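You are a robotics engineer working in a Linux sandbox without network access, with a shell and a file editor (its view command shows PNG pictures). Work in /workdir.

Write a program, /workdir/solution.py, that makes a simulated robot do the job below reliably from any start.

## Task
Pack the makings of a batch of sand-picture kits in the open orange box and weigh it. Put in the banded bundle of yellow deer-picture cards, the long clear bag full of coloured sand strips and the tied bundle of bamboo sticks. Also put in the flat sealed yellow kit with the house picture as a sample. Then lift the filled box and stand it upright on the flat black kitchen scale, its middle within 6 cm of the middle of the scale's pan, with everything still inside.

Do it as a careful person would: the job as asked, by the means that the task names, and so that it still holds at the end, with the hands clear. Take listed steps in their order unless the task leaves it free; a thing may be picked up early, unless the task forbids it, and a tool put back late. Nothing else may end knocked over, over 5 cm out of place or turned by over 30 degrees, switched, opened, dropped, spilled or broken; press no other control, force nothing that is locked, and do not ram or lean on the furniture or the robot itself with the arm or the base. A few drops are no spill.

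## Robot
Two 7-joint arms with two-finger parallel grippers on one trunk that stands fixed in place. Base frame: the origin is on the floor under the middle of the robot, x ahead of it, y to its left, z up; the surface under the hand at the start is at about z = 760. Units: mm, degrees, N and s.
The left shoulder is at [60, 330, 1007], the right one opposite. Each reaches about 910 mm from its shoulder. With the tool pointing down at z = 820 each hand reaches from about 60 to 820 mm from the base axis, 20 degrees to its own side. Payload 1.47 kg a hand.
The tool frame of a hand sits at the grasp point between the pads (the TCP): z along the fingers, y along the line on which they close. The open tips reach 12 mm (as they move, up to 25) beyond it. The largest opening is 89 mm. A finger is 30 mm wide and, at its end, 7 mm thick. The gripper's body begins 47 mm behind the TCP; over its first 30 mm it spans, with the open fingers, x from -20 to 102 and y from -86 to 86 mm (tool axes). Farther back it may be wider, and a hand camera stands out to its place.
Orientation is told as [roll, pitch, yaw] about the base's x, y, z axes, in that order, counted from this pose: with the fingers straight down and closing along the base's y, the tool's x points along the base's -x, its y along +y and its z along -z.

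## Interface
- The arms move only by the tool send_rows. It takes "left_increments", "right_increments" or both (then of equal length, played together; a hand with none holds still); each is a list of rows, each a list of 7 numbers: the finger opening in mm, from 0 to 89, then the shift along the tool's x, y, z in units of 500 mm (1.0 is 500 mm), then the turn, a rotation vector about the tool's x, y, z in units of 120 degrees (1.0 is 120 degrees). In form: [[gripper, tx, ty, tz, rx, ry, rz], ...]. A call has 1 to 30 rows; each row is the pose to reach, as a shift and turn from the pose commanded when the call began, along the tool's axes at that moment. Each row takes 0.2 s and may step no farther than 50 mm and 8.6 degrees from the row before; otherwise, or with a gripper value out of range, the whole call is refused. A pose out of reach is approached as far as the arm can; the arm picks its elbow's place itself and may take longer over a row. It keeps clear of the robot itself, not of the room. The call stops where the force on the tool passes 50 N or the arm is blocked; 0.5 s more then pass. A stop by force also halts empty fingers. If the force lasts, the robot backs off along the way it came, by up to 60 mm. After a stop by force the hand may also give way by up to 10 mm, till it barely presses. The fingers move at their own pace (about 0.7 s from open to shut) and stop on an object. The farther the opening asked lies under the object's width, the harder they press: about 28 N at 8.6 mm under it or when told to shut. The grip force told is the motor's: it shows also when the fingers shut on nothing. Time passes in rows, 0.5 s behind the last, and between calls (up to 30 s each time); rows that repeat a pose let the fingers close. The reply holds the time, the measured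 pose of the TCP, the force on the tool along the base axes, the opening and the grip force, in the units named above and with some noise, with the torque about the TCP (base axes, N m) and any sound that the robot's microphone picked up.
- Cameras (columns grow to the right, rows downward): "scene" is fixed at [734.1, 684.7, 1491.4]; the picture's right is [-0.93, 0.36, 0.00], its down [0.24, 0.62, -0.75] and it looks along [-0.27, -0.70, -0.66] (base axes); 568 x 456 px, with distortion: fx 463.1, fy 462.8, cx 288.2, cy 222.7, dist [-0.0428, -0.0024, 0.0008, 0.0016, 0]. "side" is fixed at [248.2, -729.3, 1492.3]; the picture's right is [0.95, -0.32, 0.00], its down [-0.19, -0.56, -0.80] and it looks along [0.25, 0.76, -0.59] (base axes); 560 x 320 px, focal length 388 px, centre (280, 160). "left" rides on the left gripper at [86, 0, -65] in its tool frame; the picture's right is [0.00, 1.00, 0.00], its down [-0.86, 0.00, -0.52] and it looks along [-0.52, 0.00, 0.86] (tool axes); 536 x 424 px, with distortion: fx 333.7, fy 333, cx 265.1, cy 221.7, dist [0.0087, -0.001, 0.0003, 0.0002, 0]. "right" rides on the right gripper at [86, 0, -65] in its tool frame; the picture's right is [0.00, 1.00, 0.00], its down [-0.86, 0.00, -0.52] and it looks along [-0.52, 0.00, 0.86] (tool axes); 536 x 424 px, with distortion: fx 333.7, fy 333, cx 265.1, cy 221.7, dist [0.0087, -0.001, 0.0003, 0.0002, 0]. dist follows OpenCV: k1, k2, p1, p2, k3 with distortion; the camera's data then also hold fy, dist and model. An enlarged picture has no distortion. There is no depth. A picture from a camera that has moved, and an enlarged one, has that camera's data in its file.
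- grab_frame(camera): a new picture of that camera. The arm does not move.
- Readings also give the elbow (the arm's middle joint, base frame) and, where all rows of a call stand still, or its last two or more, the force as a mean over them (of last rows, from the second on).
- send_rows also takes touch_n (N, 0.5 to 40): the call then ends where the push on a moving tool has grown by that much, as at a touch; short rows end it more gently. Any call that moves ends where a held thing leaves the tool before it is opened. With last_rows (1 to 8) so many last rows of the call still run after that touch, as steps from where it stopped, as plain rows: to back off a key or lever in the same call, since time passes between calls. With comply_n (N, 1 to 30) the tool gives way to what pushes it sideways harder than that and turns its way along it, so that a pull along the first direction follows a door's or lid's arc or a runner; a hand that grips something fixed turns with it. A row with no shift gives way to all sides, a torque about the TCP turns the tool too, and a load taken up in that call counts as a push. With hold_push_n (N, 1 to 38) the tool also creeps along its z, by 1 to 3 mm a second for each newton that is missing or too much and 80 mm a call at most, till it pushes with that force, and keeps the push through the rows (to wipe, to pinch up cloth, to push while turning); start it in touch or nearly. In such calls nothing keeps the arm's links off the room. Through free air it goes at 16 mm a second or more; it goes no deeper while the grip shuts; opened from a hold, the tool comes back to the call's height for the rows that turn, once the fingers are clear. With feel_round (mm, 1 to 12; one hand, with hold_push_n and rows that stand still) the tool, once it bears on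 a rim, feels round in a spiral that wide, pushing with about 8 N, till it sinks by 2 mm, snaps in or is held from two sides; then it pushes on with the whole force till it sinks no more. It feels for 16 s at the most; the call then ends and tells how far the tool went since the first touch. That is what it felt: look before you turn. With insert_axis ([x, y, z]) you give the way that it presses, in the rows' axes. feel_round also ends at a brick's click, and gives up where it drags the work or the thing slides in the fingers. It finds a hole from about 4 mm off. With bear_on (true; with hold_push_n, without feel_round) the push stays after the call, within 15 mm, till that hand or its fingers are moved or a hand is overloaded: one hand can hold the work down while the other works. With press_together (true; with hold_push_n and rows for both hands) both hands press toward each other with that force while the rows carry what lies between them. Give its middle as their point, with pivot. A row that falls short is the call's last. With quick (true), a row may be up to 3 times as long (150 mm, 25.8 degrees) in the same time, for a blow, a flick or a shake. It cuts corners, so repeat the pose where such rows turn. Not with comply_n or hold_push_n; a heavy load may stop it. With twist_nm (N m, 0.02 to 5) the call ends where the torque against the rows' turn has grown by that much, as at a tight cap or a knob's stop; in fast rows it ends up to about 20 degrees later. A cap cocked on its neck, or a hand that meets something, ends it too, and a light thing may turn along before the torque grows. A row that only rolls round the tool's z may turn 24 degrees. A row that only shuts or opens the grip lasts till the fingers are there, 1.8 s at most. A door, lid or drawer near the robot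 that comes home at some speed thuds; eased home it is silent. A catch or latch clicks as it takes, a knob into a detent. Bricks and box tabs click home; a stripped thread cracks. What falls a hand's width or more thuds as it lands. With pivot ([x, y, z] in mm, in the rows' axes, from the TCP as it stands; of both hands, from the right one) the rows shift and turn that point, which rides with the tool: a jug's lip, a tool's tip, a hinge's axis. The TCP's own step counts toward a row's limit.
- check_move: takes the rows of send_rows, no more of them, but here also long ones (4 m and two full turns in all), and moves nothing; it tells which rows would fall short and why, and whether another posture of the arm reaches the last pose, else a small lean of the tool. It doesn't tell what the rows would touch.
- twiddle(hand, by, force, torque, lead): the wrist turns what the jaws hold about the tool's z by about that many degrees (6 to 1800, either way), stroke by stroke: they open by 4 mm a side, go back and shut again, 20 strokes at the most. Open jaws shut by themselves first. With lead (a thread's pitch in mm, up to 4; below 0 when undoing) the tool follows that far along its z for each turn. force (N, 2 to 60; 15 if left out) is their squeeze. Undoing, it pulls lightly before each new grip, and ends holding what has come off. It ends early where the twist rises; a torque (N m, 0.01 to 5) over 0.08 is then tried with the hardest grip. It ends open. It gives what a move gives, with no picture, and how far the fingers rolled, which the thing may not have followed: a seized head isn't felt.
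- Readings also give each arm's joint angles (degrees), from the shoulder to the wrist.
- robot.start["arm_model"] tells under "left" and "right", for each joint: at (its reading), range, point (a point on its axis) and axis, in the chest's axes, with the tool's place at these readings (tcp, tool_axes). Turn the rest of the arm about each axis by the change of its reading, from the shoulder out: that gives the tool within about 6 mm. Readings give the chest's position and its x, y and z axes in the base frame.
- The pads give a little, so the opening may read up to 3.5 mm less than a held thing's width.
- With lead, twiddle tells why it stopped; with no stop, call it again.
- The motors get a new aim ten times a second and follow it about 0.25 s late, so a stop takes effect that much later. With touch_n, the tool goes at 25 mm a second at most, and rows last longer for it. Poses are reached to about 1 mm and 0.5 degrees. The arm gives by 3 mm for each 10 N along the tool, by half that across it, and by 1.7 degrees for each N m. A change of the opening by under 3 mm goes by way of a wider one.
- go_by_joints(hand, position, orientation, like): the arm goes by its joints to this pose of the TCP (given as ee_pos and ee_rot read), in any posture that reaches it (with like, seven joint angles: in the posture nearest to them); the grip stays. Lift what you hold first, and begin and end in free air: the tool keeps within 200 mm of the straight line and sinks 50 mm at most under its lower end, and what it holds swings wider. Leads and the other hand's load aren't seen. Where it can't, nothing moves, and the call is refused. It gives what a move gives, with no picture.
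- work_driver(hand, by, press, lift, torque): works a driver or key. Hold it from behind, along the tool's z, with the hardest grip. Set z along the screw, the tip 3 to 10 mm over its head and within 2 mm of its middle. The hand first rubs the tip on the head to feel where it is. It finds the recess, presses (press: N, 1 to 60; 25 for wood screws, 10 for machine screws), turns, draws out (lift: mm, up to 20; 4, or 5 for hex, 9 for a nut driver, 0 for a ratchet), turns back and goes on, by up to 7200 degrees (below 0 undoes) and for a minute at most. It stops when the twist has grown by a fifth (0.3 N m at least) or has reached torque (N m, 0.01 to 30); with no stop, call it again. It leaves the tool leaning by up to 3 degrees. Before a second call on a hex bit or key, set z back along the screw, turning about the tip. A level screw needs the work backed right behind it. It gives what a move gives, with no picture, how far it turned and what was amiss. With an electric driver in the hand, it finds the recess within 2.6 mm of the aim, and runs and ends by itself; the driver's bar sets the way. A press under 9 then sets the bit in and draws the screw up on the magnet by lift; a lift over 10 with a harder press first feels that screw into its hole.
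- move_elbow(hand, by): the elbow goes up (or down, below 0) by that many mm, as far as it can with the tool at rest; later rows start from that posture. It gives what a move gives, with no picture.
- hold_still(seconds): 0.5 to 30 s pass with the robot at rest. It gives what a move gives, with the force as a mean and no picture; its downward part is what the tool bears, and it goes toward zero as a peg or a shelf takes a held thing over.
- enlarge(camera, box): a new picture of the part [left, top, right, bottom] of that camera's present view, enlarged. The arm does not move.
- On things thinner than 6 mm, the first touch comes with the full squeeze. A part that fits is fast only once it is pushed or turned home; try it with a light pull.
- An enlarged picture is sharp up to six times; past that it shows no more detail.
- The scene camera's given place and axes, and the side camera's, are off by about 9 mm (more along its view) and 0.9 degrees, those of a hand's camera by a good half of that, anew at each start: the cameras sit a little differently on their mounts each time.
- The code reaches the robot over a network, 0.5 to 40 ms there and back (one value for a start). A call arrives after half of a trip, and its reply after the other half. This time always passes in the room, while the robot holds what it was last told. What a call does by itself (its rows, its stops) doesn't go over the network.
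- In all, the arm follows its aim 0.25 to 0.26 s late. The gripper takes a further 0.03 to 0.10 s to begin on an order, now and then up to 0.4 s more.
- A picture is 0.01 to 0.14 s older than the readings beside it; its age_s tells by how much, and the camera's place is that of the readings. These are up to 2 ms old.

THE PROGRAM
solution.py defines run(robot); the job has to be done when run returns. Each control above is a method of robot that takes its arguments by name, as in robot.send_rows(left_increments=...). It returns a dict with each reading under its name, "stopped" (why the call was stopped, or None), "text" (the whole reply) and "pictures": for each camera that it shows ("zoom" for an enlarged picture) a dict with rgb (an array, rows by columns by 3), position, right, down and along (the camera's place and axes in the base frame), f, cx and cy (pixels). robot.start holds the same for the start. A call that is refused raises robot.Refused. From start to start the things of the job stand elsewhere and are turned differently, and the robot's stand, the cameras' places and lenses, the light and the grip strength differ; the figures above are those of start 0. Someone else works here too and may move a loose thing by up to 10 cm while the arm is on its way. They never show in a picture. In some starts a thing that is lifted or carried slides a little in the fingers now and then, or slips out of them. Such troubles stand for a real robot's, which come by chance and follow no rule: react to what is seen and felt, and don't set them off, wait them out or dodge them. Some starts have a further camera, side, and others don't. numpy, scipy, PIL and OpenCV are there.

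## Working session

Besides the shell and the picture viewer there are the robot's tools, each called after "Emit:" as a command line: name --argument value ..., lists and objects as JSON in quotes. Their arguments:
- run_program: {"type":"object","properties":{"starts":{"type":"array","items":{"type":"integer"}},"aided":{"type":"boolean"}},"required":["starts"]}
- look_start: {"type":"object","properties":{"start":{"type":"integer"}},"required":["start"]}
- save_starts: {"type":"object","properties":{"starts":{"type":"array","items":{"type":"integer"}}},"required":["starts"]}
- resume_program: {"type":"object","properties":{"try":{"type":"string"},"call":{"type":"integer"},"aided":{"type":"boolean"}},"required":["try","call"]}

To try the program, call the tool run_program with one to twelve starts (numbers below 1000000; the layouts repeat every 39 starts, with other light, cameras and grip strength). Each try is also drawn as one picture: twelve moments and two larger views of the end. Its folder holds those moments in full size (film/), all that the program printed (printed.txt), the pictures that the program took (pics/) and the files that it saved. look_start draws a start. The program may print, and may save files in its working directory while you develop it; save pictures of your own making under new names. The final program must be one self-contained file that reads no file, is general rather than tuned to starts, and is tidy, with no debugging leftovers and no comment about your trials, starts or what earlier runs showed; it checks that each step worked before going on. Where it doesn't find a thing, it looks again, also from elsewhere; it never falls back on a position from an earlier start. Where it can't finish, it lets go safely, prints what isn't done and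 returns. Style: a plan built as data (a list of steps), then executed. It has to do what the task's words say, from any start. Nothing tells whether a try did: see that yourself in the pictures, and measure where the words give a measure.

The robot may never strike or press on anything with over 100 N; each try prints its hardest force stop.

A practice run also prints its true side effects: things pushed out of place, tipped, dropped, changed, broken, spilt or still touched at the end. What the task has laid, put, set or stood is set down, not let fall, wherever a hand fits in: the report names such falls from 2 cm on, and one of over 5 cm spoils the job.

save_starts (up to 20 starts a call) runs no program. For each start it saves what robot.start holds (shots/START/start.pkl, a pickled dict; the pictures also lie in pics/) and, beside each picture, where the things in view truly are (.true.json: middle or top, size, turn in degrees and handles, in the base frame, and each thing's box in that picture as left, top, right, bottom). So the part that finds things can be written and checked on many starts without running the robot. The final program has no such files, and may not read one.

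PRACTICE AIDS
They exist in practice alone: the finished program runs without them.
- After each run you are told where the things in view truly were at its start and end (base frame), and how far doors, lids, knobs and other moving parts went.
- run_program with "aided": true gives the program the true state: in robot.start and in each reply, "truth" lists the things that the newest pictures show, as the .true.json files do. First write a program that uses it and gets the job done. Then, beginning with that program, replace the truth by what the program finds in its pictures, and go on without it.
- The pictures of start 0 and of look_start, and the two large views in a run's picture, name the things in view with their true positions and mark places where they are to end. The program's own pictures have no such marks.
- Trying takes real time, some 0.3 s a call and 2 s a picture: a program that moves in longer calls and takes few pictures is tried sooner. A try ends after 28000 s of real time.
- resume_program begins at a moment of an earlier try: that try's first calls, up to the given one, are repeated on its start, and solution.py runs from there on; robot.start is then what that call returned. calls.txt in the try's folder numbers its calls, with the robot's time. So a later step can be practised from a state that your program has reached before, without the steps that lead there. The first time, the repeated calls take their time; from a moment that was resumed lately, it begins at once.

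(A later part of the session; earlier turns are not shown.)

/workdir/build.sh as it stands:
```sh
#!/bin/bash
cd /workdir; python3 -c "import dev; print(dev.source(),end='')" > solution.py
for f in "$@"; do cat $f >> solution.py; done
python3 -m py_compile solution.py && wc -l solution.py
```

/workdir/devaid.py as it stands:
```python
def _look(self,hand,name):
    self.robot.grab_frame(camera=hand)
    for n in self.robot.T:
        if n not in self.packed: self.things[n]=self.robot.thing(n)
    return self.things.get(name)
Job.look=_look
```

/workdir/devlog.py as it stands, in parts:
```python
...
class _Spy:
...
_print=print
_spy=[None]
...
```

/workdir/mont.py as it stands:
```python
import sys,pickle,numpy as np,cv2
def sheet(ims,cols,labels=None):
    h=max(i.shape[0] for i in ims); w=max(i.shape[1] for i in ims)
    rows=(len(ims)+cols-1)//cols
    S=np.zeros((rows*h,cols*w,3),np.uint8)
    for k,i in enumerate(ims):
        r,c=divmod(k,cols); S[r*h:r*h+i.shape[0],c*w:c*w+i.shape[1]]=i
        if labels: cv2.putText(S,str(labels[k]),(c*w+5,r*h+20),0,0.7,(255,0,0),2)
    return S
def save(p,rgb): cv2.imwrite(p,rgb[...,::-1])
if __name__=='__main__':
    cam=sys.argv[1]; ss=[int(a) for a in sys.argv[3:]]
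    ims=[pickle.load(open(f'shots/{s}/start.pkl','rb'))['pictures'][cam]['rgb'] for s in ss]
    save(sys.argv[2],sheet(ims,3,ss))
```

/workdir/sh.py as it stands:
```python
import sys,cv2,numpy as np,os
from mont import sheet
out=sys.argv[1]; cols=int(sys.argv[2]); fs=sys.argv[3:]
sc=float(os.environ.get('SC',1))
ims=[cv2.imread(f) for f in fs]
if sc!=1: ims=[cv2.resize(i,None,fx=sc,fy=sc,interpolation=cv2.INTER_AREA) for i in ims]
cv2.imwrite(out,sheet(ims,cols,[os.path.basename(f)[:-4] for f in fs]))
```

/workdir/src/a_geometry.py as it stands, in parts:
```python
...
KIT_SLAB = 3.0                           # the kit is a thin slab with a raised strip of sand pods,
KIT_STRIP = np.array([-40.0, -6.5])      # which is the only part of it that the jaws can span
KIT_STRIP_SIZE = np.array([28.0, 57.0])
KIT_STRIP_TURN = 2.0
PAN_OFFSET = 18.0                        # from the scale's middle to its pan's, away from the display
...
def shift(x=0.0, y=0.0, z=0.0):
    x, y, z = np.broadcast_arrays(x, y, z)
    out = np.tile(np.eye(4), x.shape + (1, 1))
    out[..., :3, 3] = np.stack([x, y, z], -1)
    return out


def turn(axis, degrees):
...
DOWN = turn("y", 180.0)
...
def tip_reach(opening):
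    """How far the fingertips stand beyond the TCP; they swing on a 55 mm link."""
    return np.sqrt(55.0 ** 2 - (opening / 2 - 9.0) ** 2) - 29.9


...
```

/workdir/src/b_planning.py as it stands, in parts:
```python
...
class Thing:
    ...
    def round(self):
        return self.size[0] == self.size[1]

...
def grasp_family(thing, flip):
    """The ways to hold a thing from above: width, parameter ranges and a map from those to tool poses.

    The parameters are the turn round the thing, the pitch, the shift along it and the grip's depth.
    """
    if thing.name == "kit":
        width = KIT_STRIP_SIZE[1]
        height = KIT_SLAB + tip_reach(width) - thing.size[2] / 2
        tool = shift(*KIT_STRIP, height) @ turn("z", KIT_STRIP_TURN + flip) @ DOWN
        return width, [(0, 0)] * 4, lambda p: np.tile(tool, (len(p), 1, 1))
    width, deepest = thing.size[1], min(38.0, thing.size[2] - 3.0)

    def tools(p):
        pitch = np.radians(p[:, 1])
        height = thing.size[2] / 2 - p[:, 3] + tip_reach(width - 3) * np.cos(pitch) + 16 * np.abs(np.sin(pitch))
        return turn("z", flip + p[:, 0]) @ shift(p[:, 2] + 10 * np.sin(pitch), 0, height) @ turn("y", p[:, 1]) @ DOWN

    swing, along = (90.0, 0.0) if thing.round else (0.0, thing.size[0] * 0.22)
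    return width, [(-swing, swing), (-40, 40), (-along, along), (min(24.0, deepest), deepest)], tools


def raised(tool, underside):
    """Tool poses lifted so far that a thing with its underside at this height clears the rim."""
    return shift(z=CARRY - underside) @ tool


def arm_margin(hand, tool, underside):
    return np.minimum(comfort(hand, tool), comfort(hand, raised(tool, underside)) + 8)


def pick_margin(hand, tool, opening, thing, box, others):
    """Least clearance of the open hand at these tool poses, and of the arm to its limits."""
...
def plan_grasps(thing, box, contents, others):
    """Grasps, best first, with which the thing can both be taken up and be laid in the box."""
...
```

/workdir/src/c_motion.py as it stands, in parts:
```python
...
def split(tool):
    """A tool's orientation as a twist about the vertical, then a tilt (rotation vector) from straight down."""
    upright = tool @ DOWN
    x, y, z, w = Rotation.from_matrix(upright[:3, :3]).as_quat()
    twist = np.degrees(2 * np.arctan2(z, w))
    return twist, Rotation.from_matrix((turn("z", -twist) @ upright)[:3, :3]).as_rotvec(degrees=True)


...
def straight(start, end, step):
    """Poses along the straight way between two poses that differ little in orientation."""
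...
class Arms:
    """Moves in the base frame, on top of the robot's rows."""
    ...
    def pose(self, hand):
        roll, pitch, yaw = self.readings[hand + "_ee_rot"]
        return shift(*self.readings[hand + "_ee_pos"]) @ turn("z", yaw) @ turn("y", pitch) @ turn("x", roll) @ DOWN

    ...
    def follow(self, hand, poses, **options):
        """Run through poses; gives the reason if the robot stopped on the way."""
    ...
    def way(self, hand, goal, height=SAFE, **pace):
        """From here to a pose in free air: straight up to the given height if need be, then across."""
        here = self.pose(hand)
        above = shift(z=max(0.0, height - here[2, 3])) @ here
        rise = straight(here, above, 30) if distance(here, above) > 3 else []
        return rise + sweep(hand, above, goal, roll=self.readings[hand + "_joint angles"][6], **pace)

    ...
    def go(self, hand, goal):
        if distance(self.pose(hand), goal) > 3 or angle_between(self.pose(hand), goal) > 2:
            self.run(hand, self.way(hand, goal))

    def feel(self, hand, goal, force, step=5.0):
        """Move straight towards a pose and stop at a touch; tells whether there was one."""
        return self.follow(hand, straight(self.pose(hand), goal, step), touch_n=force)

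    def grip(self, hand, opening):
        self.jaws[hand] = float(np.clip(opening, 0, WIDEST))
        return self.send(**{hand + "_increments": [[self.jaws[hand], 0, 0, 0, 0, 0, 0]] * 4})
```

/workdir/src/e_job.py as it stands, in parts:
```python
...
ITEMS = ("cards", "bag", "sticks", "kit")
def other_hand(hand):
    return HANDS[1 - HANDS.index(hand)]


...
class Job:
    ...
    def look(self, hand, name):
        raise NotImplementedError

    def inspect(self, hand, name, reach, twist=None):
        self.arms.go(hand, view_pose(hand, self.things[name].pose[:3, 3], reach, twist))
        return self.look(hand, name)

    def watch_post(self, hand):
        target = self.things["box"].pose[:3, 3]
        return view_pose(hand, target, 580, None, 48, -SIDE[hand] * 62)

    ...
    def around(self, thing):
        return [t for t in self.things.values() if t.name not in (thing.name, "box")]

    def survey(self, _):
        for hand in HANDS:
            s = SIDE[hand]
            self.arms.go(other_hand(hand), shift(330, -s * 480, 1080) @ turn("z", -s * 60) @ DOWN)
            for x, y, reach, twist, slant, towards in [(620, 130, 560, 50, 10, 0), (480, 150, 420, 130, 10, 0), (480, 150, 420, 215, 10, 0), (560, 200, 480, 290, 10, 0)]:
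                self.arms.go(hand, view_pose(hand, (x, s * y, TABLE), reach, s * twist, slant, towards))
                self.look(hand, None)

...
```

Emit:
run_program --starts '[9,3,10,11,12,14,15,16]' --aided true

```text
start 9: the program ran to its end; ended at 157 s after 68 calls; force stops 0; side effects: none; picture: runs/011_start9/film.png
truly, at the start (base frame, mm): card bundle middle [384.0, -275.0, 770.0], turned -174.0 degrees; orange delivery box middle [690.0, -10.0, 815.0], turned -90.0 degrees; bag of sand strips middle [525.0, 77.0, 772.0], turned -3.0 degrees; stick bundle middle [635.0, 258.0, 792.0], turned 63.0 degrees; stiff sealed kit middle [344.0, 141.0, 764.0], turned 108.0 degrees; kitchen scale pan top [668.0, -290.0, 778.0], turned -90.0 degrees
truly, at the end (base frame, mm): card bundle middle [406.0, -185.0, 770.0], turned 170.0 degrees; orange delivery box middle [690.0, -10.0, 815.0], turned -90.0 degrees; bag of sand strips middle [525.0, 77.0, 772.0], turned -3.0 degrees; stick bundle middle [635.0, 258.0, 792.0], turned 63.0 degrees; stiff sealed kit middle [372.0, 83.0, 764.0], turned 102.0 degrees; kitchen scale pan top [668.0, -290.0, 778.0], turned -90.0 degrees; kitchen scale tare button middle [564.0, -345.0, 779.0], slid to -0.0 (shut 0.0, open 2.0)
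truly, parts that move: kitchen scale tare button slides from 0 (shut) to 2 (open) mm: -0 at the start, -0 to -0 on the way, -0 at the end; top stock drawer slides from 0 (shut) to 475 (open) mm: 0 at the start, 0 to 0 on the way, 0 at the end; second stock drawer slides from 0 (shut) to 475 (open) mm: 0 at the start, 0 to 0 on the way, 0 at the end
cards f27 w76.9: down [ 28 -74  13   0 -16]
kit f11 w56.9: [k2 t7 [ 1  1  5  4 -1]] down [ 0 -2  2 -4 -4]
kit f28 w56.4: down [0 0 0 0 0]
kit f11 w57.2: [k2 t7 [ 61   0 130   0  -5] LEFT]

start 3: the program ran to its end; ended at 108 s after 47 calls; force stops 0; side effects: stiff sealed kit was let fall 5 cm into its place; picture: runs/011_start3/film.png
truly, at the start (base frame, mm): card bundle middle [514.0, -389.0, 770.0], turned -111.0 degrees; orange delivery box middle [740.0, 40.0, 815.0], turned -90.0 degrees; bag of sand strips middle [473.0, -38.0, 772.0], turned -58.0 degrees; stick bundle middle [793.0, 241.0, 792.0], turned 6.0 degrees; stiff sealed kit middle [455.0, 159.0, 764.0], turned 7.0 degrees; kitchen scale pan top [718.0, -240.0, 778.0], turned -90.0 degrees; kitchen scale tare button middle [614.0, -295.0, 779.0], slid to -0.0 (shut 0.0, open 2.0)
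truly, at the end (base frame, mm): card bundle middle [514.0, -389.0, 770.0], turned -111.0 degrees; orange delivery box middle [740.0, 40.0, 815.0], turned -90.0 degrees; bag of sand strips middle [473.0, -38.0, 772.0], turned -58.0 degrees; stick bundle middle [793.0, 241.0, 792.0], turned 6.0 degrees; stiff sealed kit middle [517.0, 186.0, 764.0], turned 10.0 degrees; kitchen scale pan top [718.0, -240.0, 778.0], turned -90.0 degrees; green mat middle [698.0, 486.0, 761.0], its own corners [[773.0, 335.0, 761.0], [764.0, 635.0, 761.0], [758.0, 638.0, 763.0], [768.0, 338.0, 763.0]], 52% lying open
truly, parts that move: kitchen scale tare button slides from 0 (shut) to 2 (open) mm: -0 at the start, -0 to -0 on the way, -0 at the end; top stock drawer slides from 0 (shut) to 475 (open) mm: 0 at the start, 0 to 0 on the way, 0 at the end; second stock drawer slides from 0 (shut) to 475 (open) mm: 0 at the start, 0 to 0 on the way, 0 at the end
cards f28 w76.7: down [0 0 4 0 0]
moved
kit f28 w56.8: down [0 0 0 0 0]
kit f17 w56.7: [k0 t2 [ -2   0 121   0  -5] LEFT]

start 10: the program ran to its end; ended at 79 s after 36 calls; force stops 0; side effects: none; picture: runs/011_start10/film.png
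truly, at the start (base frame, mm): card bundle middle [416.0, -286.0, 770.0], turned -138.0 degrees; orange delivery box middle [693.0, 103.0, 815.0], turned -91.0 degrees; bag of sand strips middle [451.0, -4.0, 772.0], turned -140.0 degrees; stick bundle middle [651.0, 308.0, 792.0], turned 93.0 degrees; stiff sealed kit middle [481.0, 257.0, 764.0], turned -78.0 degrees; kitchen scale pan top [668.0, -240.0, 778.0], turned -90.0 degrees; kitchen scale tare button middle [564.0, -295.0, 779.0], slid to -0.0 (shut 0.0, open 2.0); kitchen scale middle [650.0, -240.0, 769.0], turned -90.0 degrees
truly, at the end (base frame, mm): card bundle middle [418.0, -287.0, 770.0], turned -138.0 degrees; orange delivery box middle [693.0, 103.0, 815.0], turned -91.0 degrees; bag of sand strips middle [451.0, -4.0, 772.0], turned -140.0 degrees; stick bundle middle [651.0, 308.0, 792.0], turned 93.0 degrees; stiff sealed kit middle [426.0, 252.0, 764.0], turned -72.0 degrees; kitchen scale pan top [668.0, -240.0, 778.0], turned -90.0 degrees; green mat middle [648.0, 486.0, 761.0], its own corners [[723.0, 335.0, 761.0], [714.0, 635.0, 761.0], [708.0, 638.0, 763.0], [718.0, 338.0, 763.0]], 52% lying open; kitchen scale tare button middle [564.0, -295.0, 779.0], slid to -0.0 (shut 0.0, open 2.0); marker pen middle [605.0, -600.0, 769.0], turned -78.0 degrees
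truly, parts that move: kitchen scale tare button slides from 0 (shut) to 2 (open) mm: -0 at the start, -0 to -0 on the way, -0 at the end; top stock drawer slides from 0 (shut) to 475 (open) mm: 0 at the start, 0 to 0 on the way, 0 at the end; second stock drawer slides from 0 (shut) to 475 (open) mm: 0 at the start, 0 to 0 on the way, 0 at the end
cards f21 w77.2: [k0 t2 [ -2   0  92   0 -16] LEFT]
moved
kit f21 w56.9: [k0 t2 [ -3   3 105   0 -16] LEFT]
kit f10 w56.8: [k1 t4 [ 0 -2  2  2 -1]] down [ 0  1 -1 -2  0]

start 11: the program ran to its end; ended at 182 s after 76 calls; force stops 0; side effects: none; picture: runs/011_start11/film.png
truly, at the start (base frame, mm): card bundle middle [472.0, -373.0, 770.0], turned -105.0 degrees; orange delivery box middle [690.0, -10.0, 815.0], turned -90.0 degrees; bag of sand strips middle [349.0, -8.0, 772.0], turned 12.0 degrees; stick bundle middle [647.0, 154.0, 792.0], turned -14.0 degrees; stiff sealed kit middle [425.0, 288.0, 764.0], turned 142.0 degrees; kitchen scale pan top [668.0, -290.0, 778.0], turned -90.0 degrees
truly, at the end (base frame, mm): card bundle middle [473.0, -373.0, 770.0], turned -105.0 degrees; orange delivery box middle [690.0, -10.0, 815.0], turned -90.0 degrees; bag of sand strips middle [349.0, -8.0, 772.0], turned 12.0 degrees; stick bundle middle [647.0, 154.0, 792.0], turned -14.0 degrees; stiff sealed kit middle [427.0, 290.0, 764.0], turned 145.0 degrees; kitchen scale pan top [668.0, -290.0, 778.0], turned -90.0 degrees; green mat middle [648.0, 436.0, 761.0], its own corners [[723.0, 285.0, 761.0], [714.0, 585.0, 761.0], [708.0, 588.0, 763.0], [718.0, 288.0, 763.0]], 52% lying open; kitchen scale tare button middle [564.0, -345.0, 779.0], slid to -0.0 (shut 0.0, open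 2.0)
truly, parts that move: kitchen scale tare button slides from 0 (shut) to 2 (open) mm: -0 at the start, -0 to -0 on the way, -0 at the end; top stock drawer slides from 0 (shut) to 475 (open) mm: 0 at the start, 0 to 0 on the way, 0 at the end; second stock drawer slides from 0 (shut) to 475 (open) mm: 0 at the start, 0 to 0 on the way, 0 at the end
cards f24 w76.9: down [-1  0  0  0  0]
kit f13 w56.6: down [0 0 0 0 0]
kit f26 w56.6: down [0 1 0 0 0]
kit f12 w56.2: down [0 0 0 0 0]

start 12: the program ran to its end; ended at 143 s after 60 calls; force stops 0; side effects: none; picture: runs/011_start12/film.png
truly, at the start (base frame, mm): card bundle middle [464.0, -201.0, 770.0], turned -11.0 degrees; orange delivery box middle [653.0, 119.0, 815.0], turned 2.0 degrees; bag of sand strips middle [376.0, 65.0, 772.0], turned 175.0 degrees; stick bundle middle [815.0, 249.0, 792.0], turned -70.0 degrees; stiff sealed kit middle [451.0, 238.0, 764.0], turned -88.0 degrees; kitchen scale pan top [718.0, -290.0, 778.0], turned -90.0 degrees
truly, at the end (base frame, mm): card bundle middle [464.0, -200.0, 770.0], turned -11.0 degrees; orange delivery box middle [653.0, 119.0, 815.0], turned 2.0 degrees; bag of sand strips middle [376.0, 65.0, 772.0], turned 175.0 degrees; stick bundle middle [815.0, 249.0, 792.0], turned -70.0 degrees; stiff sealed kit middle [438.0, 287.0, 764.0], turned -87.0 degrees; kitchen scale pan top [718.0, -290.0, 778.0], turned -90.0 degrees; green mat middle [698.0, 436.0, 761.0], its own corners [[773.0, 285.0, 761.0], [764.0, 585.0, 761.0], [758.0, 588.0, 763.0], [768.0, 288.0, 763.0]], 52% lying open; kitchen scale tare button middle [614.0, -345.0, 779.0], slid to -0.0 (shut 0.0, open 2.0)
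truly, parts that move: kitchen scale tare button slides from 0 (shut) to 2 (open) mm: -0 at the start, -0 to -0 on the way, -0 at the end; top stock drawer slides from 0 (shut) to 475 (open) mm: 0 at the start, 0 to 0 on the way, 0 at the end; second stock drawer slides from 0 (shut) to 475 (open) mm: 0 at the start, 0 to 0 on the way, 0 at the end; third stock drawer slides from 0 (shut) to 475 (open) mm: 0 at the start, 0 to 0 on the way, 0 at the end
cards f29 w76.8: down [0 0 0 0 0]
kit f18 w56.6: down [0 1 0 0 0]
kit f28 w56.7: down [0 0 0 0 0]
moved

start 14: the program ran to its end; ended at 177 s after 76 calls; force stops 0; side effects: none; picture: runs/011_start14/film.png
truly, at the start (base frame, mm): card bundle middle [442.0, -269.0, 770.0], turned -59.0 degrees; orange delivery box middle [665.0, 35.0, 815.0], turned -28.0 degrees; bag of sand strips middle [404.0, 13.0, 772.0], turned 82.0 degrees; stick bundle middle [715.0, 310.0, 792.0], turned -67.0 degrees; stiff sealed kit middle [401.0, 160.0, 764.0], turned 76.0 degrees; kitchen scale pan top [668.0, -240.0, 778.0], turned -90.0 degrees; kitchen scale tare button middle [564.0, -295.0, 779.0], slid to -0.0 (shut 0.0, open 2.0)
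truly, at the end (base frame, mm): card bundle middle [442.0, -270.0, 770.0], turned -59.0 degrees; orange delivery box middle [665.0, 35.0, 815.0], turned -28.0 degrees; bag of sand strips middle [404.0, 13.0, 772.0], turned 82.0 degrees; stick bundle middle [715.0, 310.0, 792.0], turned -67.0 degrees; stiff sealed kit middle [400.0, 160.0, 764.0], turned 80.0 degrees; kitchen scale pan top [668.0, -240.0, 778.0], turned -90.0 degrees; kitchen scale tare button middle [564.0, -295.0, 779.0], slid to -0.0 (shut 0.0, open 2.0); marker pen middle [605.0, -600.0, 769.0], turned -78.0 degrees
truly, parts that move: kitchen scale tare button slides from 0 (shut) to 2 (open) mm: -0 at the start, -0 to -0 on the way, -0 at the end; top stock drawer slides from 0 (shut) to 475 (open) mm: 0 at the start, 0 to 0 on the way, 0 at the end; second stock drawer slides from 0 (shut) to 475 (open) mm: 0 at the start, 0 to 0 on the way, 0 at the end; third stock drawer slides from 0 (shut) to 475 (open) mm: 0 at the start, 0 to 0 on the way, 0 at the end
cards f28 w76.7: down [0 0 0 0 0]
kit f16 w56.8: down [ 0  1  0  0 -1]
kit f28 w55.9: down [-1  1  0  0  0]
kit f17 w56.9: down [ 0 -1  0  0  0]

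start 15: the program ran to its end; ended at 173 s after 75 calls; force stops 0; side effects: none; picture: runs/011_start15/film.png
truly, at the start (base frame, mm): card bundle middle [501.0, -321.0, 770.0], turned -139.0 degrees; orange delivery box middle [752.0, 70.0, 815.0], turned 4.0 degrees; bag of sand strips middle [373.0, 10.0, 772.0], turned 4.0 degrees; stick bundle middle [616.0, 208.0, 792.0], turned 161.0 degrees; stiff sealed kit middle [403.0, 357.0, 764.0], turned 49.0 degrees; kitchen scale pan top [718.0, -240.0, 778.0], turned -90.0 degrees
truly, at the end (base frame, mm): card bundle middle [500.0, -320.0, 770.0], turned -139.0 degrees; orange delivery box middle [752.0, 70.0, 815.0], turned 4.0 degrees; bag of sand strips middle [373.0, 10.0, 772.0], turned 4.0 degrees; stick bundle middle [616.0, 208.0, 792.0], turned 161.0 degrees; stiff sealed kit middle [406.0, 358.0, 764.0], turned 50.0 degrees; kitchen scale pan top [718.0, -240.0, 778.0], turned -90.0 degrees; green mat middle [698.0, 486.0, 761.0], its own corners [[773.0, 335.0, 761.0], [764.0, 635.0, 761.0], [758.0, 638.0, 763.0], [768.0, 338.0, 763.0]], 52% lying open
truly, parts that move: kitchen scale tare button slides from 0 (shut) to 2 (open) mm: -0 at the start, -0 to -0 on the way, -0 at the end; top stock drawer slides from 0 (shut) to 475 (open) mm: 0 at the start, 0 to 0 on the way, 0 at the end; second stock drawer slides from 0 (shut) to 475 (open) mm: 0 at the start, 0 to 0 on the way, 0 at the end
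cards f28 w76.5: down [ 0 -1  0  0  0]
kit f17 w56.8: down [ 0 -1  0  0  0]
kit f28 w56.6: down [-1  1  0  0  0]
kit f16 w56.9: down [ 1 -1  0  0  0]

start 16: the program ran to its end; ended at 154 s after 68 calls; force stops 0; side effects: none; picture: runs/011_start16/film.png
truly, at the start (base frame, mm): card bundle middle [396.0, -240.0, 770.0], turned -40.0 degrees; orange delivery box middle [690.0, 40.0, 815.0], turned -90.0 degrees; bag of sand strips middle [394.0, -35.0, 772.0], turned -176.0 degrees; stick bundle middle [560.0, 295.0, 792.0], turned 101.0 degrees; stiff sealed kit middle [351.0, 178.0, 764.0], turned 105.0 degrees; kitchen scale pan top [668.0, -240.0, 778.0], turned -90.0 degrees; kitchen scale tare button middle [564.0, -295.0, 779.0], slid to -0.0 (shut 0.0, open 2.0)
truly, at the end (base frame, mm): card bundle middle [406.0, -209.0, 770.0], turned -45.0 degrees; orange delivery box middle [690.0, 40.0, 815.0], turned -90.0 degrees; bag of sand strips middle [394.0, -35.0, 772.0], turned -176.0 degrees; stick bundle middle [560.0, 295.0, 792.0], turned 101.0 degrees; stiff sealed kit middle [350.0, 178.0, 764.0], turned 109.0 degrees; kitchen scale pan top [668.0, -240.0, 778.0], turned -90.0 degrees; kitchen scale tare button middle [564.0, -295.0, 779.0], slid to -0.0 (shut 0.0, open 2.0); marker pen middle [605.0, -600.0, 769.0], turned -78.0 degrees
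truly, parts that move: kitchen scale tare button slides from 0 (shut) to 2 (open) mm: -0 at the start, -0 to -0 on the way, -0 at the end; top stock drawer slides from 0 (shut) to 475 (open) mm: 0 at the start, 0 to 0 on the way, 0 at the end; second stock drawer slides from 0 (shut) to 475 (open) mm: 0 at the start, 0 to 0 on the way, 0 at the end
cards f28 w76.8: [k2 t7 [-13 -30 131   0 -16]] [k3 t7 [ 0  0 -1  0  0] LEFT]
kit f12 w56.9: down [ 0 -1  5  0 -5]
kit f28 w56.8: down [0 1 0 0 0]
kit f13 w56.7: down [0 0 0 0 0]
```

```bash
cd /workdir && cat > x_kit.py <<'EOF'

def run(robot):
    robot=_spy[0]=_Spy(robot)
    arms=Arms(robot)
    mode=int(robot.thing('box').pose[0,3])
    hand='left'
    arms.go('right',shift(330,-480,1080)@turn('z',-60)@DOWN)
    def pinch():
        thing=robot.thing('kit'); best=None
        for flip in (0,180):
            w,_,tools=grasp_family(thing,flip)
            tool=thing.pose@tools(np.array([[0,0,0,17.]]))[0]
            m=min(arm_margin(hand,tool,760),pick_margin(hand,tool,70.,thing,robot.thing('box'),[]))
            if best is None or m>best[0]: best=(m,tool)
        tool=best[1]; arms.jaws[hand]=70
        arms.run(hand,arms.way(hand,shift(z=130)@tool)+straight(shift(z=130)@tool,shift(z=30)@tool,25))
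        robot.grab_frame(camera=hand)
        arms.feel(hand,tool,3); arms.grip(hand,40)
        arms.run(hand,straight(arms.pose(hand),shift(z=120)@tool,20))
        return tool
    if mode==739:
        tool=pinch(); arms.grip(hand,70); robot.grab_frame(camera=hand); _print(robot.T['kit'])
        tool=pinch(); arms.follow(hand,straight(arms.pose(hand),shift(z=20)@tool,15)); arms.feel(hand,shift(z=-2)@tool,3,2); arms.grip(hand,66)
        arms.follow(hand,straight(arms.pose(hand),shift(z=130)@tool,25))
    else:
        for name,hand in (('kit','left'),('bag','left'),('cards','right')):
            if hand=='right': arms.go('left',shift(330,480,1080)@turn('z',60)@DOWN)
            thing=robot.thing(name); arms.jaws[hand]=30
            top=thing.top if name!='kit' else 763
            tool=shift(*thing.pose[:2,3],top+tip_reach(30))@turn('z',180)@DOWN
            arms.run(hand,arms.way(hand,shift(z=130)@tool)+straight(shift(z=130)@tool,shift(z=15)@tool,25))
            robot.grab_frame(camera=hand)
            arms.feel(hand,shift(z=-4)@tool,3,2)
            p=arms.pose(hand); a=robot.T[name]
            s=arms.follow(hand,straight(p,shift(0,30,0)@p@turn('z',20),5),hold_push_n=5)
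            _print(name,a[:2],robot.T[name][:2],(arms.pose(hand)[:3,3]-p[:3,3]).round(),arms.readings[hand+'_wrist_force'],s)
            arms.follow(hand,straight(arms.pose(hand),shift(z=130)@arms.pose(hand),25))
EOF
./build.sh devlog.py x_kit.py
```

```text
860 solution.py
```

Emit:
run_program --starts '[2,11]' --aided true

```text
start 2: the program crashed; ended at 17 s after 7 calls; force stops 0; side effects: none; picture: runs/012_start2/film.png
truly, at the start (base frame, mm): card bundle middle [388.0, -361.0, 770.0], turned 161.0 degrees; orange delivery box middle [739.0, -39.0, 815.0], turned -74.0 degrees; bag of sand strips middle [452.0, 8.0, 772.0], turned -165.0 degrees; stick bundle middle [650.0, 153.0, 792.0], turned 106.0 degrees; stiff sealed kit middle [425.0, 180.0, 764.0], turned 165.0 degrees; kitchen scale pan top [718.0, -290.0, 778.0], turned -90.0 degrees; kitchen scale tare button middle [614.0, -345.0, 779.0], slid to -0.0 (shut 0.0, open 2.0)
truly, at the end (base frame, mm): card bundle middle [388.0, -361.0, 770.0], turned 161.0 degrees; orange delivery box middle [739.0, -39.0, 815.0], turned -74.0 degrees; bag of sand strips middle [452.0, 8.0, 772.0], turned -165.0 degrees; stick bundle middle [650.0, 153.0, 792.0], turned 106.0 degrees; stiff sealed kit middle [426.0, 181.0, 764.0], turned 167.0 degrees; kitchen scale pan top [718.0, -290.0, 778.0], turned -90.0 degrees; green mat middle [698.0, 436.0, 761.0], its own corners [[773.0, 285.0, 761.0], [764.0, 585.0, 761.0], [758.0, 588.0, 763.0], [768.0, 288.0, 763.0]], 52% lying open; kitchen scale tare button middle [614.0, -345.0, 779.0], slid to -0.0 (shut 0.0, open 2.0)
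truly, parts that move: kitchen scale tare button slides from 0 (shut) to 2 (open) mm: -0 at the start, -0 to -0 on the way, -0 at the end; top stock drawer slides from 0 (shut) to 475 (open) mm: 0 at the start, 0 to 0 on the way, 0 at the end
Traceback (most recent call last):
  File "solution.py", line 845, in run
    tool=pinch(); arms.grip(hand,70); robot.grab_frame(camera=hand); _print(robot.T['kit'])
  File "solution.py", line 842, in pinch
    arms.run(hand,straight(arms.pose(hand),shift(z=120)@tool,20))
    ~~~~~~~~^^^^^^^^^^^^^^^^^^^^^^^^^^^^^^^^^^^^^^^^^^^^^^^^^^^^^
  File "solution.py", line 510, in run
    raise Trouble(f"the {hand} arm {stopped}")
<run_path>.Trouble: the left arm stopped in row 8 (left hand): the held thing left the tool; the commanded pose is now the measured one

start 11: the program ran to its end; ended at 47 s after 18 calls; force stops 0; side effects: none; picture: runs/012_start11/film.png
truly, at the start (base frame, mm): card bundle middle [472.0, -373.0, 770.0], turned -105.0 degrees; orange delivery box middle [690.0, -10.0, 815.0], turned -90.0 degrees; bag of sand strips middle [349.0, -8.0, 772.0], turned 12.0 degrees; stick bundle middle [647.0, 154.0, 792.0], turned -14.0 degrees; stiff sealed kit middle [425.0, 288.0, 764.0], turned 142.0 degrees; kitchen scale pan top [668.0, -290.0, 778.0], turned -90.0 degrees
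truly, at the end (base frame, mm): card bundle middle [470.0, -359.0, 770.0], turned -109.0 degrees; orange delivery box middle [690.0, -10.0, 815.0], turned -90.0 degrees; bag of sand strips middle [348.0, 8.0, 772.0], turned 7.0 degrees; stick bundle middle [647.0, 154.0, 792.0], turned -14.0 degrees; stiff sealed kit middle [426.0, 310.0, 764.0], turned 136.0 degrees; kitchen scale pan top [668.0, -290.0, 778.0], turned -90.0 degrees; kitchen scale tare button middle [564.0, -345.0, 779.0], slid to -0.0 (shut 0.0, open 2.0); kitchen scale middle [650.0, -290.0, 769.0], turned -90.0 degrees; marker pen middle [605.0, -650.0, 769.0], turned -78.0 degrees; olive towel middle [745.0, -551.0, 781.0], its own corners [[737.0, -551.0, 763.0], [706.0, -646.0, 763.0], [824.0, -621.0, 780.0], [694.0, -417.0, 763.0]], 33% lying open; power bank middle [834.0, -521.0, 768.0], turned -90.0 degrees
truly, parts that move: kitchen scale tare button slides from 0 (shut) to 2 (open) mm: -0 at the start, -0 to -0 on the way, -0 at the end; top stock drawer slides from 0 (shut) to 475 (open) mm: 0 at the start, 0 to 0 on the way, 0 at the end; second stock drawer slides from 0 (shut) to 475 (open) mm: 0 at the start, 0 to 0 on the way, 0 at the end
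kit ([426.0, 287.0, 764.0], 142.0) ([427.0, 309.0, 764.0], 136.0) [ 1. 29. -0.] [0.9, -1.9, 4.6] None
bag ([349.0, -8.0, 772.0], 12.0) ([349.0, 6.0, 772.0], 7.0) [ 0. 28. -0.] [0.6, -2.5, 5.6] None
cards ([472.0, -373.0, 770.0], -105.0) ([471.0, -360.0, 770.0], -109.0) [ 1. 29. -0.] [1.2, -2.1, 5.4] None
```

```bash
cd /workdir && cut -c1-260 runs/012_start2/log.txt | tail -6; grep -h "w5[0-9]\.[0-9] f[12]" runs/011_start*/log.txt | grep " n4 " | cut -c1-120 | head -30
```

```text
2 send_ t9.5 l n30 [465.6,175.9,891.3] [0.0,0.0,166.9] F[-0.2,0.2,-0.3] w69.9 f0.1 q[29,-1,-8,131,0,49,7]
3 send_ t10.8 l n4 [463.7,176.3,814.0] [0.0,-0.1,166.9] F[0.1,0.2,0.6] w69.9 f0.0 q[28,7,-7,136,1,36,6]
4 grab_ left
5 send_ t13.0 l n8 touch [466.5,175.7,784.2] [0.0,0.0,166.9] F[-0.4,0.3,-0.1] w69.9 f0.2 q[28,12,-7,136,2,31,5]
6 send_ t14.7 l n4 [466.7,175.4,784.7] [0.0,0.0,167.4] F[0.0,-0.8,2.3] w57.0 f27.7 q[28,12,-7,136,2,31,6]
7 send_ t16.7 l n9 [466.2,175.8,875.5] [0.1,0.7,166.8] F[0.4,-0.7,2.2] w39.9 f0.1 q[27,0,-7,133,0,46,7] STOP stopped in row 8 (left hand): the held thing left the tool; the commanded p >> kit[426,181,764]y167t0
15 send_ t33.4 l n4 [410.5,287.2,786.3] [0.2,-0.1,107.1] F[0.9,0.4,0.2] w56.9 f21.4 q[41,0,-34,152,0,28,-65]
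22 send_ t45.8 l n4 [408.4,286.7,785.3] [0.0,0.3,108.0] F[-0.1,-0.6,0.1] w56.8 f10.5 q[40,-1,-34,153,0,27,-64]
26 send_ t69.0 l n4 [459.0,267.7,785.5] [0.0,0.0,144.3] F[0.4,-0.3,0.5] w56.6 f12.6 q[27,7,-18,142,4,29,-30]
44 send_ t109.3 l n4 [462.1,270.2,785.0] [0.0,0.1,144.8] F[1.1,-0.4,5.6] w56.6 f25.8 q[28,8,-19,142,5,29,-30] >> kit[427
62 send_ t148.8 l n4 [463.2,271.5,784.8] [-0.1,0.1,146.0] F[-0.8,0.3,-1.1] w56.2 f11.9 q[24,8,-16,142,4,29,-29]
26 send_ t67.3 l n4 [443.3,278.0,784.8] [0.0,0.0,-85.7] F[0.5,0.2,0.7] w56.6 f18.4 q[-4,5,12,146,-2,28,103]
44 send_ t107.0 l n4 [444.3,279.3,785.0] [0.2,0.2,-84.9] F[0.1,0.3,0.2] w56.7 f27.5 q[-3,5,11,146,-2,28,104]
26 send_ t65.0 l n4 [396.9,119.4,785.1] [0.2,-0.2,78.0] F[-0.4,-0.7,0.5] w56.8 f15.9 q[37,6,-5,143,1,29,-70]
44 send_ t104.4 l n4 [397.4,118.5,785.0] [0.0,0.1,79.1] F[-0.2,-0.5,-0.7] w55.9 f27.9 q[34,6,-2,143,0,29,-69] >> kit[400
62 send_ t144.2 l n4 [398.0,120.4,786.1] [0.0,0.1,81.5] F[-1.1,-0.4,0.7] w56.9 f16.6 q[31,6,0,143,0,29,-66]
25 send_ t61.8 l n4 [382.2,322.4,784.7] [0.2,0.0,-129.2] F[-0.8,0.5,-0.1] w56.8 f16.7 q[-12,-5,14,159,3,26,49]
43 send_ t101.6 l n4 [382.5,322.2,785.7] [0.1,-0.2,-128.8] F[0.3,-0.3,-0.3] w56.6 f28.2 q[-10,-5,12,158,3,26,50]
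61 send_ t141.0 l n4 [383.4,323.2,785.0] [0.1,0.1,-127.9] F[-0.7,-0.2,0.2] w56.9 f16.0 q[-9,-5,11,158,2,26,51]
18 send_ t42.1 l n4 [367.9,140.4,785.6] [-0.1,0.0,107.0] F[0.3,-0.6,-0.3] w56.9 f12.1 q[36,0,-4,151,0,27,-41]
36 send_ t81.1 l n4 [370.7,139.2,786.1] [0.0,0.0,110.2] F[0.3,0.6,0.8] w56.8 f27.8 q[37,1,-5,150,0,28,-38]
54 send_ t120.7 l n4 [370.0,141.8,786.4] [0.0,0.0,111.1] F[0.6,-0.3,0.7] w56.7 f13.0 q[36,1,-5,151,0,28,-37]
26 send_ t62.5 l n4 [479.8,175.3,785.1] [0.0,0.0,-170.6] F[0.2,-1.4,0.9] w56.8 f27.9 q[4,14,15,133,-6,32,34]
44 send_ t102.7 l n4 [479.2,173.8,785.3] [-0.1,0.2,-169.9] F[-0.1,-0.1,-0.6] w56.7 f16.9 q[4,14,15,133,-7,32,36]
27 send_ t69.4 l n4 [362.7,104.8,785.4] [0.0,0.0,110.0] F[0.6,-0.2,0.6] w56.9 f11.0 q[28,3,8,148,-1,28,-32]
45 send_ t108.1 l n4 [366.4,105.9,785.0] [0.2,0.1,112.9] F[0.2,0.2,0.8] w56.4 f27.6 q[27,3,8,147,0,28,-30]
63 send_ t147.9 l n4 [367.4,106.6,786.0] [0.2,0.1,114.3] F[0.2,0.2,-0.7] w57.2 f11.1 q[24,3,11,147,-1,28,-29]
```

View /workdir/runs/012_start2/film.png

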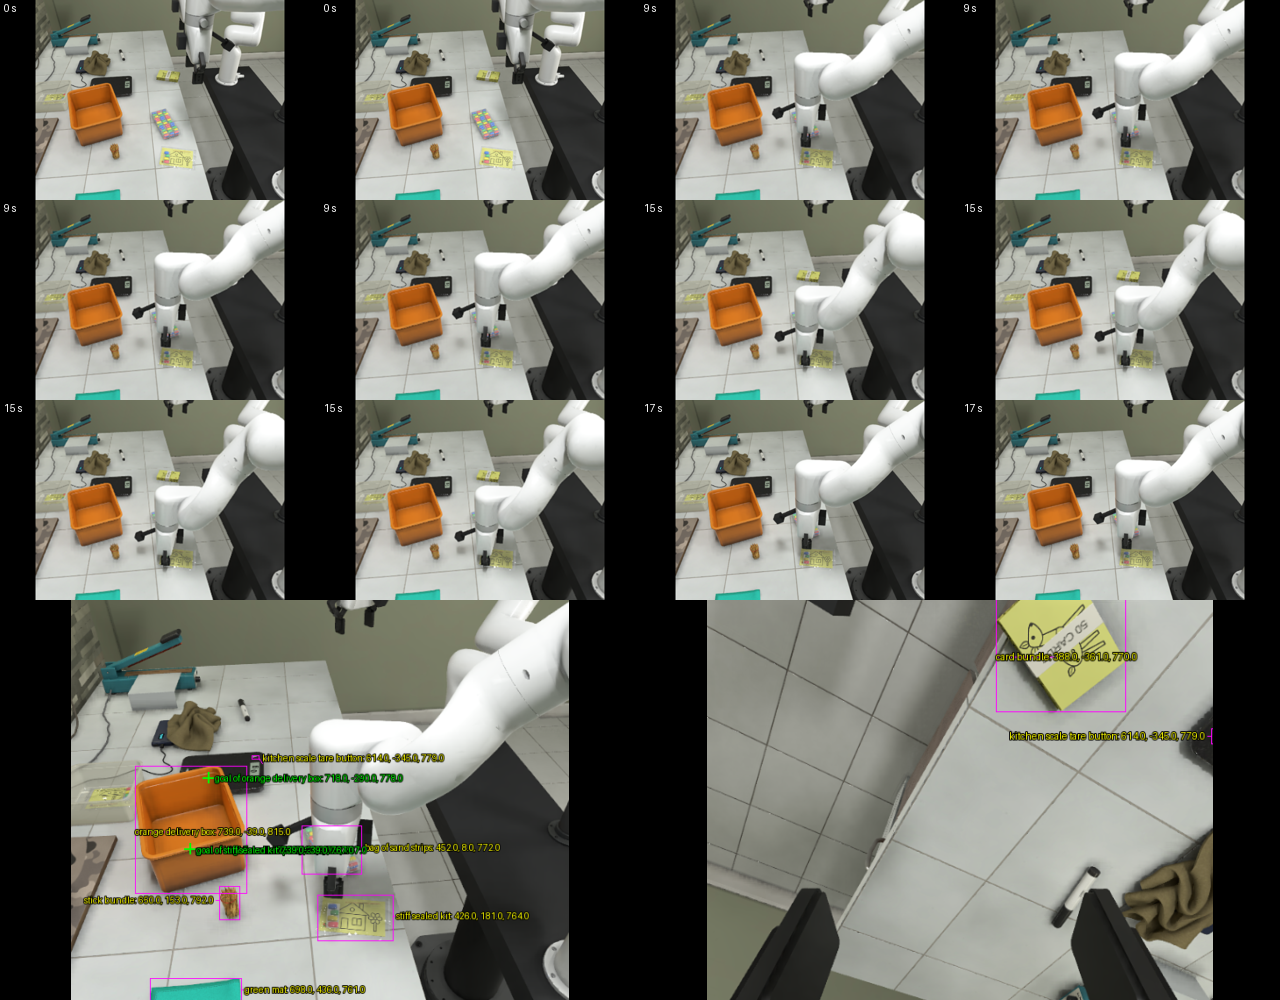

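```bash
cd /workdir && sed -i 's/    if mode==739:/    if True:/' x_kit.py && sed -i 's/^KIT_STRIP_TURN = 2.0$//; s/KIT_STRIP = np.array(\[-40.0, -6.5\])/KIT_STRIP = np.array([-40.0, -5.0])/' src/a_geometry.py && sed -i 's/KIT_STRIP_TURN + flip/flip/' src/b_planning.py && ./build.sh devlog.py x_kit.py
```

```text
860 solution.py
```

Emit:
run_program --starts '[14,15]' --aided true

```text
start 14: the program ran to its end; ended at 39 s after 18 calls; force stops 0; side effects: none; picture: runs/013_start14/film.png
truly, at the start (base frame, mm): card bundle middle [442.0, -269.0, 770.0], turned -59.0 degrees; orange delivery box middle [665.0, 35.0, 815.0], turned -28.0 degrees; bag of sand strips middle [404.0, 13.0, 772.0], turned 82.0 degrees; stick bundle middle [715.0, 310.0, 792.0], turned -67.0 degrees; stiff sealed kit middle [401.0, 160.0, 764.0], turned 76.0 degrees; kitchen scale pan top [668.0, -240.0, 778.0], turned -90.0 degrees; kitchen scale tare button middle [564.0, -295.0, 779.0], slid to -0.0 (shut 0.0, open 2.0)
truly, at the end (base frame, mm): card bundle middle [442.0, -269.0, 770.0], turned -59.0 degrees; orange delivery box middle [665.0, 35.0, 815.0], turned -28.0 degrees; bag of sand strips middle [404.0, 13.0, 772.0], turned 82.0 degrees; stick bundle middle [715.0, 310.0, 792.0], turned -67.0 degrees; stiff sealed kit middle [400.0, 251.0, 764.0], turned 78.0 degrees; kitchen scale pan top [668.0, -240.0, 778.0], turned -90.0 degrees; green mat middle [648.0, 486.0, 761.0], its own corners [[723.0, 335.0, 761.0], [714.0, 635.0, 761.0], [708.0, 638.0, 763.0], [718.0, 338.0, 763.0]], 52% lying open; kitchen scale tare button middle [564.0, -295.0, 779.0], slid to -0.0 (shut 0.0, open 2.0); marker pen middle [605.0, -600.0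, 769.0], turned -78.0 degrees
truly, parts that move: kitchen scale tare button slides from 0 (shut) to 2 (open) mm: -0 at the start, -0 to -0 on the way, -0 at the end; top stock drawer slides from 0 (shut) to 475 (open) mm: 0 at the start, 0 to 0 on the way, 0 at the end; second stock drawer slides from 0 (shut) to 475 (open) mm: 0 at the start, 0 to 0 on the way, 0 at the end
([401.0, 250.0, 764.0], 78.0, 0, [760.0, 767.0])

start 15: the program ran to its end; ended at 39 s after 18 calls; force stops 0; side effects: kit was dropped, not set down; stiff sealed kit was let fall 11 cm into its place; picture: runs/013_start15/film.png
truly, at the start (base frame, mm): card bundle middle [501.0, -321.0, 770.0], turned -139.0 degrees; orange delivery box middle [752.0, 70.0, 815.0], turned 4.0 degrees; bag of sand strips middle [373.0, 10.0, 772.0], turned 4.0 degrees; stick bundle middle [616.0, 208.0, 792.0], turned 161.0 degrees; stiff sealed kit middle [403.0, 357.0, 764.0], turned 49.0 degrees; kitchen scale pan top [718.0, -240.0, 778.0], turned -90.0 degrees
truly, at the end (base frame, mm): card bundle middle [501.0, -321.0, 770.0], turned -139.0 degrees; orange delivery box middle [752.0, 70.0, 815.0], turned 4.0 degrees; bag of sand strips middle [373.0, 10.0, 772.0], turned 4.0 degrees; stick bundle middle [616.0, 208.0, 792.0], turned 161.0 degrees; stiff sealed kit middle [405.0, 355.0, 764.0], turned 54.0 degrees; kitchen scale pan top [718.0, -240.0, 778.0], turned -90.0 degrees; green mat middle [698.0, 486.0, 761.0], its own corners [[773.0, 335.0, 761.0], [764.0, 635.0, 761.0], [758.0, 638.0, 763.0], [768.0, 338.0, 763.0]], 52% lying open
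([405.0, 354.0, 764.0], 54.0, 0, [760.0, 767.0])
```

```bash
cd /workdir && R=runs/009_start9/pics; SC=0.75 python3 sh.py v/a.png 4 $R/004_left.png $R/006_left.png $R/009_left.png $R/011_left.png $R/016_right.png $R/019_right.png $R/022_right.png $R/024_right.png; cat $R/004_left.json; ls $R/*.png | wc -l; cat runs/009_start9/pics/000_scene.json
```

```text
{"position": [504.0, 127.4, 1305.8], "right": [-0.7675, 0.6203, -0.1616], "down": [0.5751, 0.7777, 0.2539], "along": [0.2832, 0.102, -0.9537], "f": 333.7, "cx": 265.1, "cy": 221.7, "fy": 333.0, "dist": [0.0087, -0.001, 0.0003, 0.0002, 0], "model": "radial", "age_s": 0.077}66
{"position": [742.0, 589.7, 1579.3], "right": [-0.8825, 0.4702, 0.0], "down": [0.3368, 0.6321, -0.6979], "along": [-0.3282, -0.6159, -0.7162], "f": 474.9, "cx": 288.2, "cy": 222.7, "fy": 474.6, "dist": [-0.0428, -0.0024, 0.0008, 0.0016, 0], "model": "radial", "age_s": 0.086}
```

View /workdir/v/a.png

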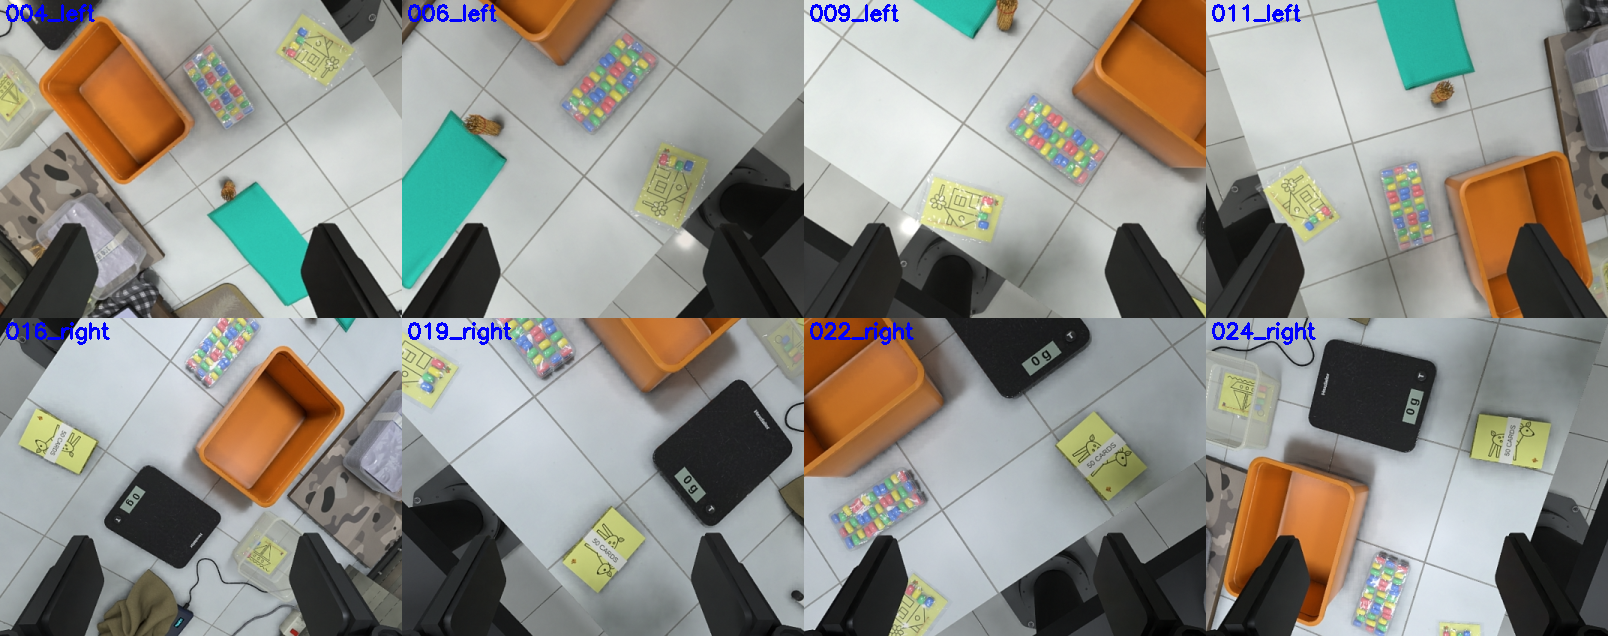

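```bash
cd /workdir && cat > x_data.py <<'EOF'

def run(robot):
    robot=_spy[0]=_Spy(robot)
    job=Job(robot); arms=job.arms
    def mark(s): robot.shots[-1]['tag']=s; _pk.dump(robot.shots,open('shots.pkl','wb'))
    job.survey(None)
    for name in ITEMS:
      try:
        thing,box=job.things[name],job.things['box']
        grasps=plan_grasps(thing,box,[],job.around(thing))
        if not grasps or grasps[0].margin<0: continue
        g=grasps[0]; hand=g.hand; o=other_hand(hand)
        arms.go(o,job.watch_post(o))
        tool=thing.pose@g.tool
        job.inspect(hand,name,310,split(tool)[0]); mark('inspect '+name)
        arms.jaws[hand]=g.opening
        top,hover=raised(tool,thing.bottom),shift(z=min(thing.size[2],38)+20)@tool
        arms.run(hand,arms.way(hand,top)+straight(top,hover,25))
        job.look(hand,None); mark('hover '+name)
        arms.jaws[hand]=89
        if name in('cards','kit'):
            job.inspect(hand,'box',420); mark('box')
            job.look(o,None); mark('watch')
        else: arms.go(hand,shift(z=50)@top)
      except Trouble as e: _print(name,e)
    arms.go("left", shift(330, 480, 1080) @ turn("z", 60) @ DOWN)
    job.inspect('right','scale',400); mark('scale')
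EOF
./build.sh devlog.py devaid.py x_data.py
```

```text
856 solution.py
```

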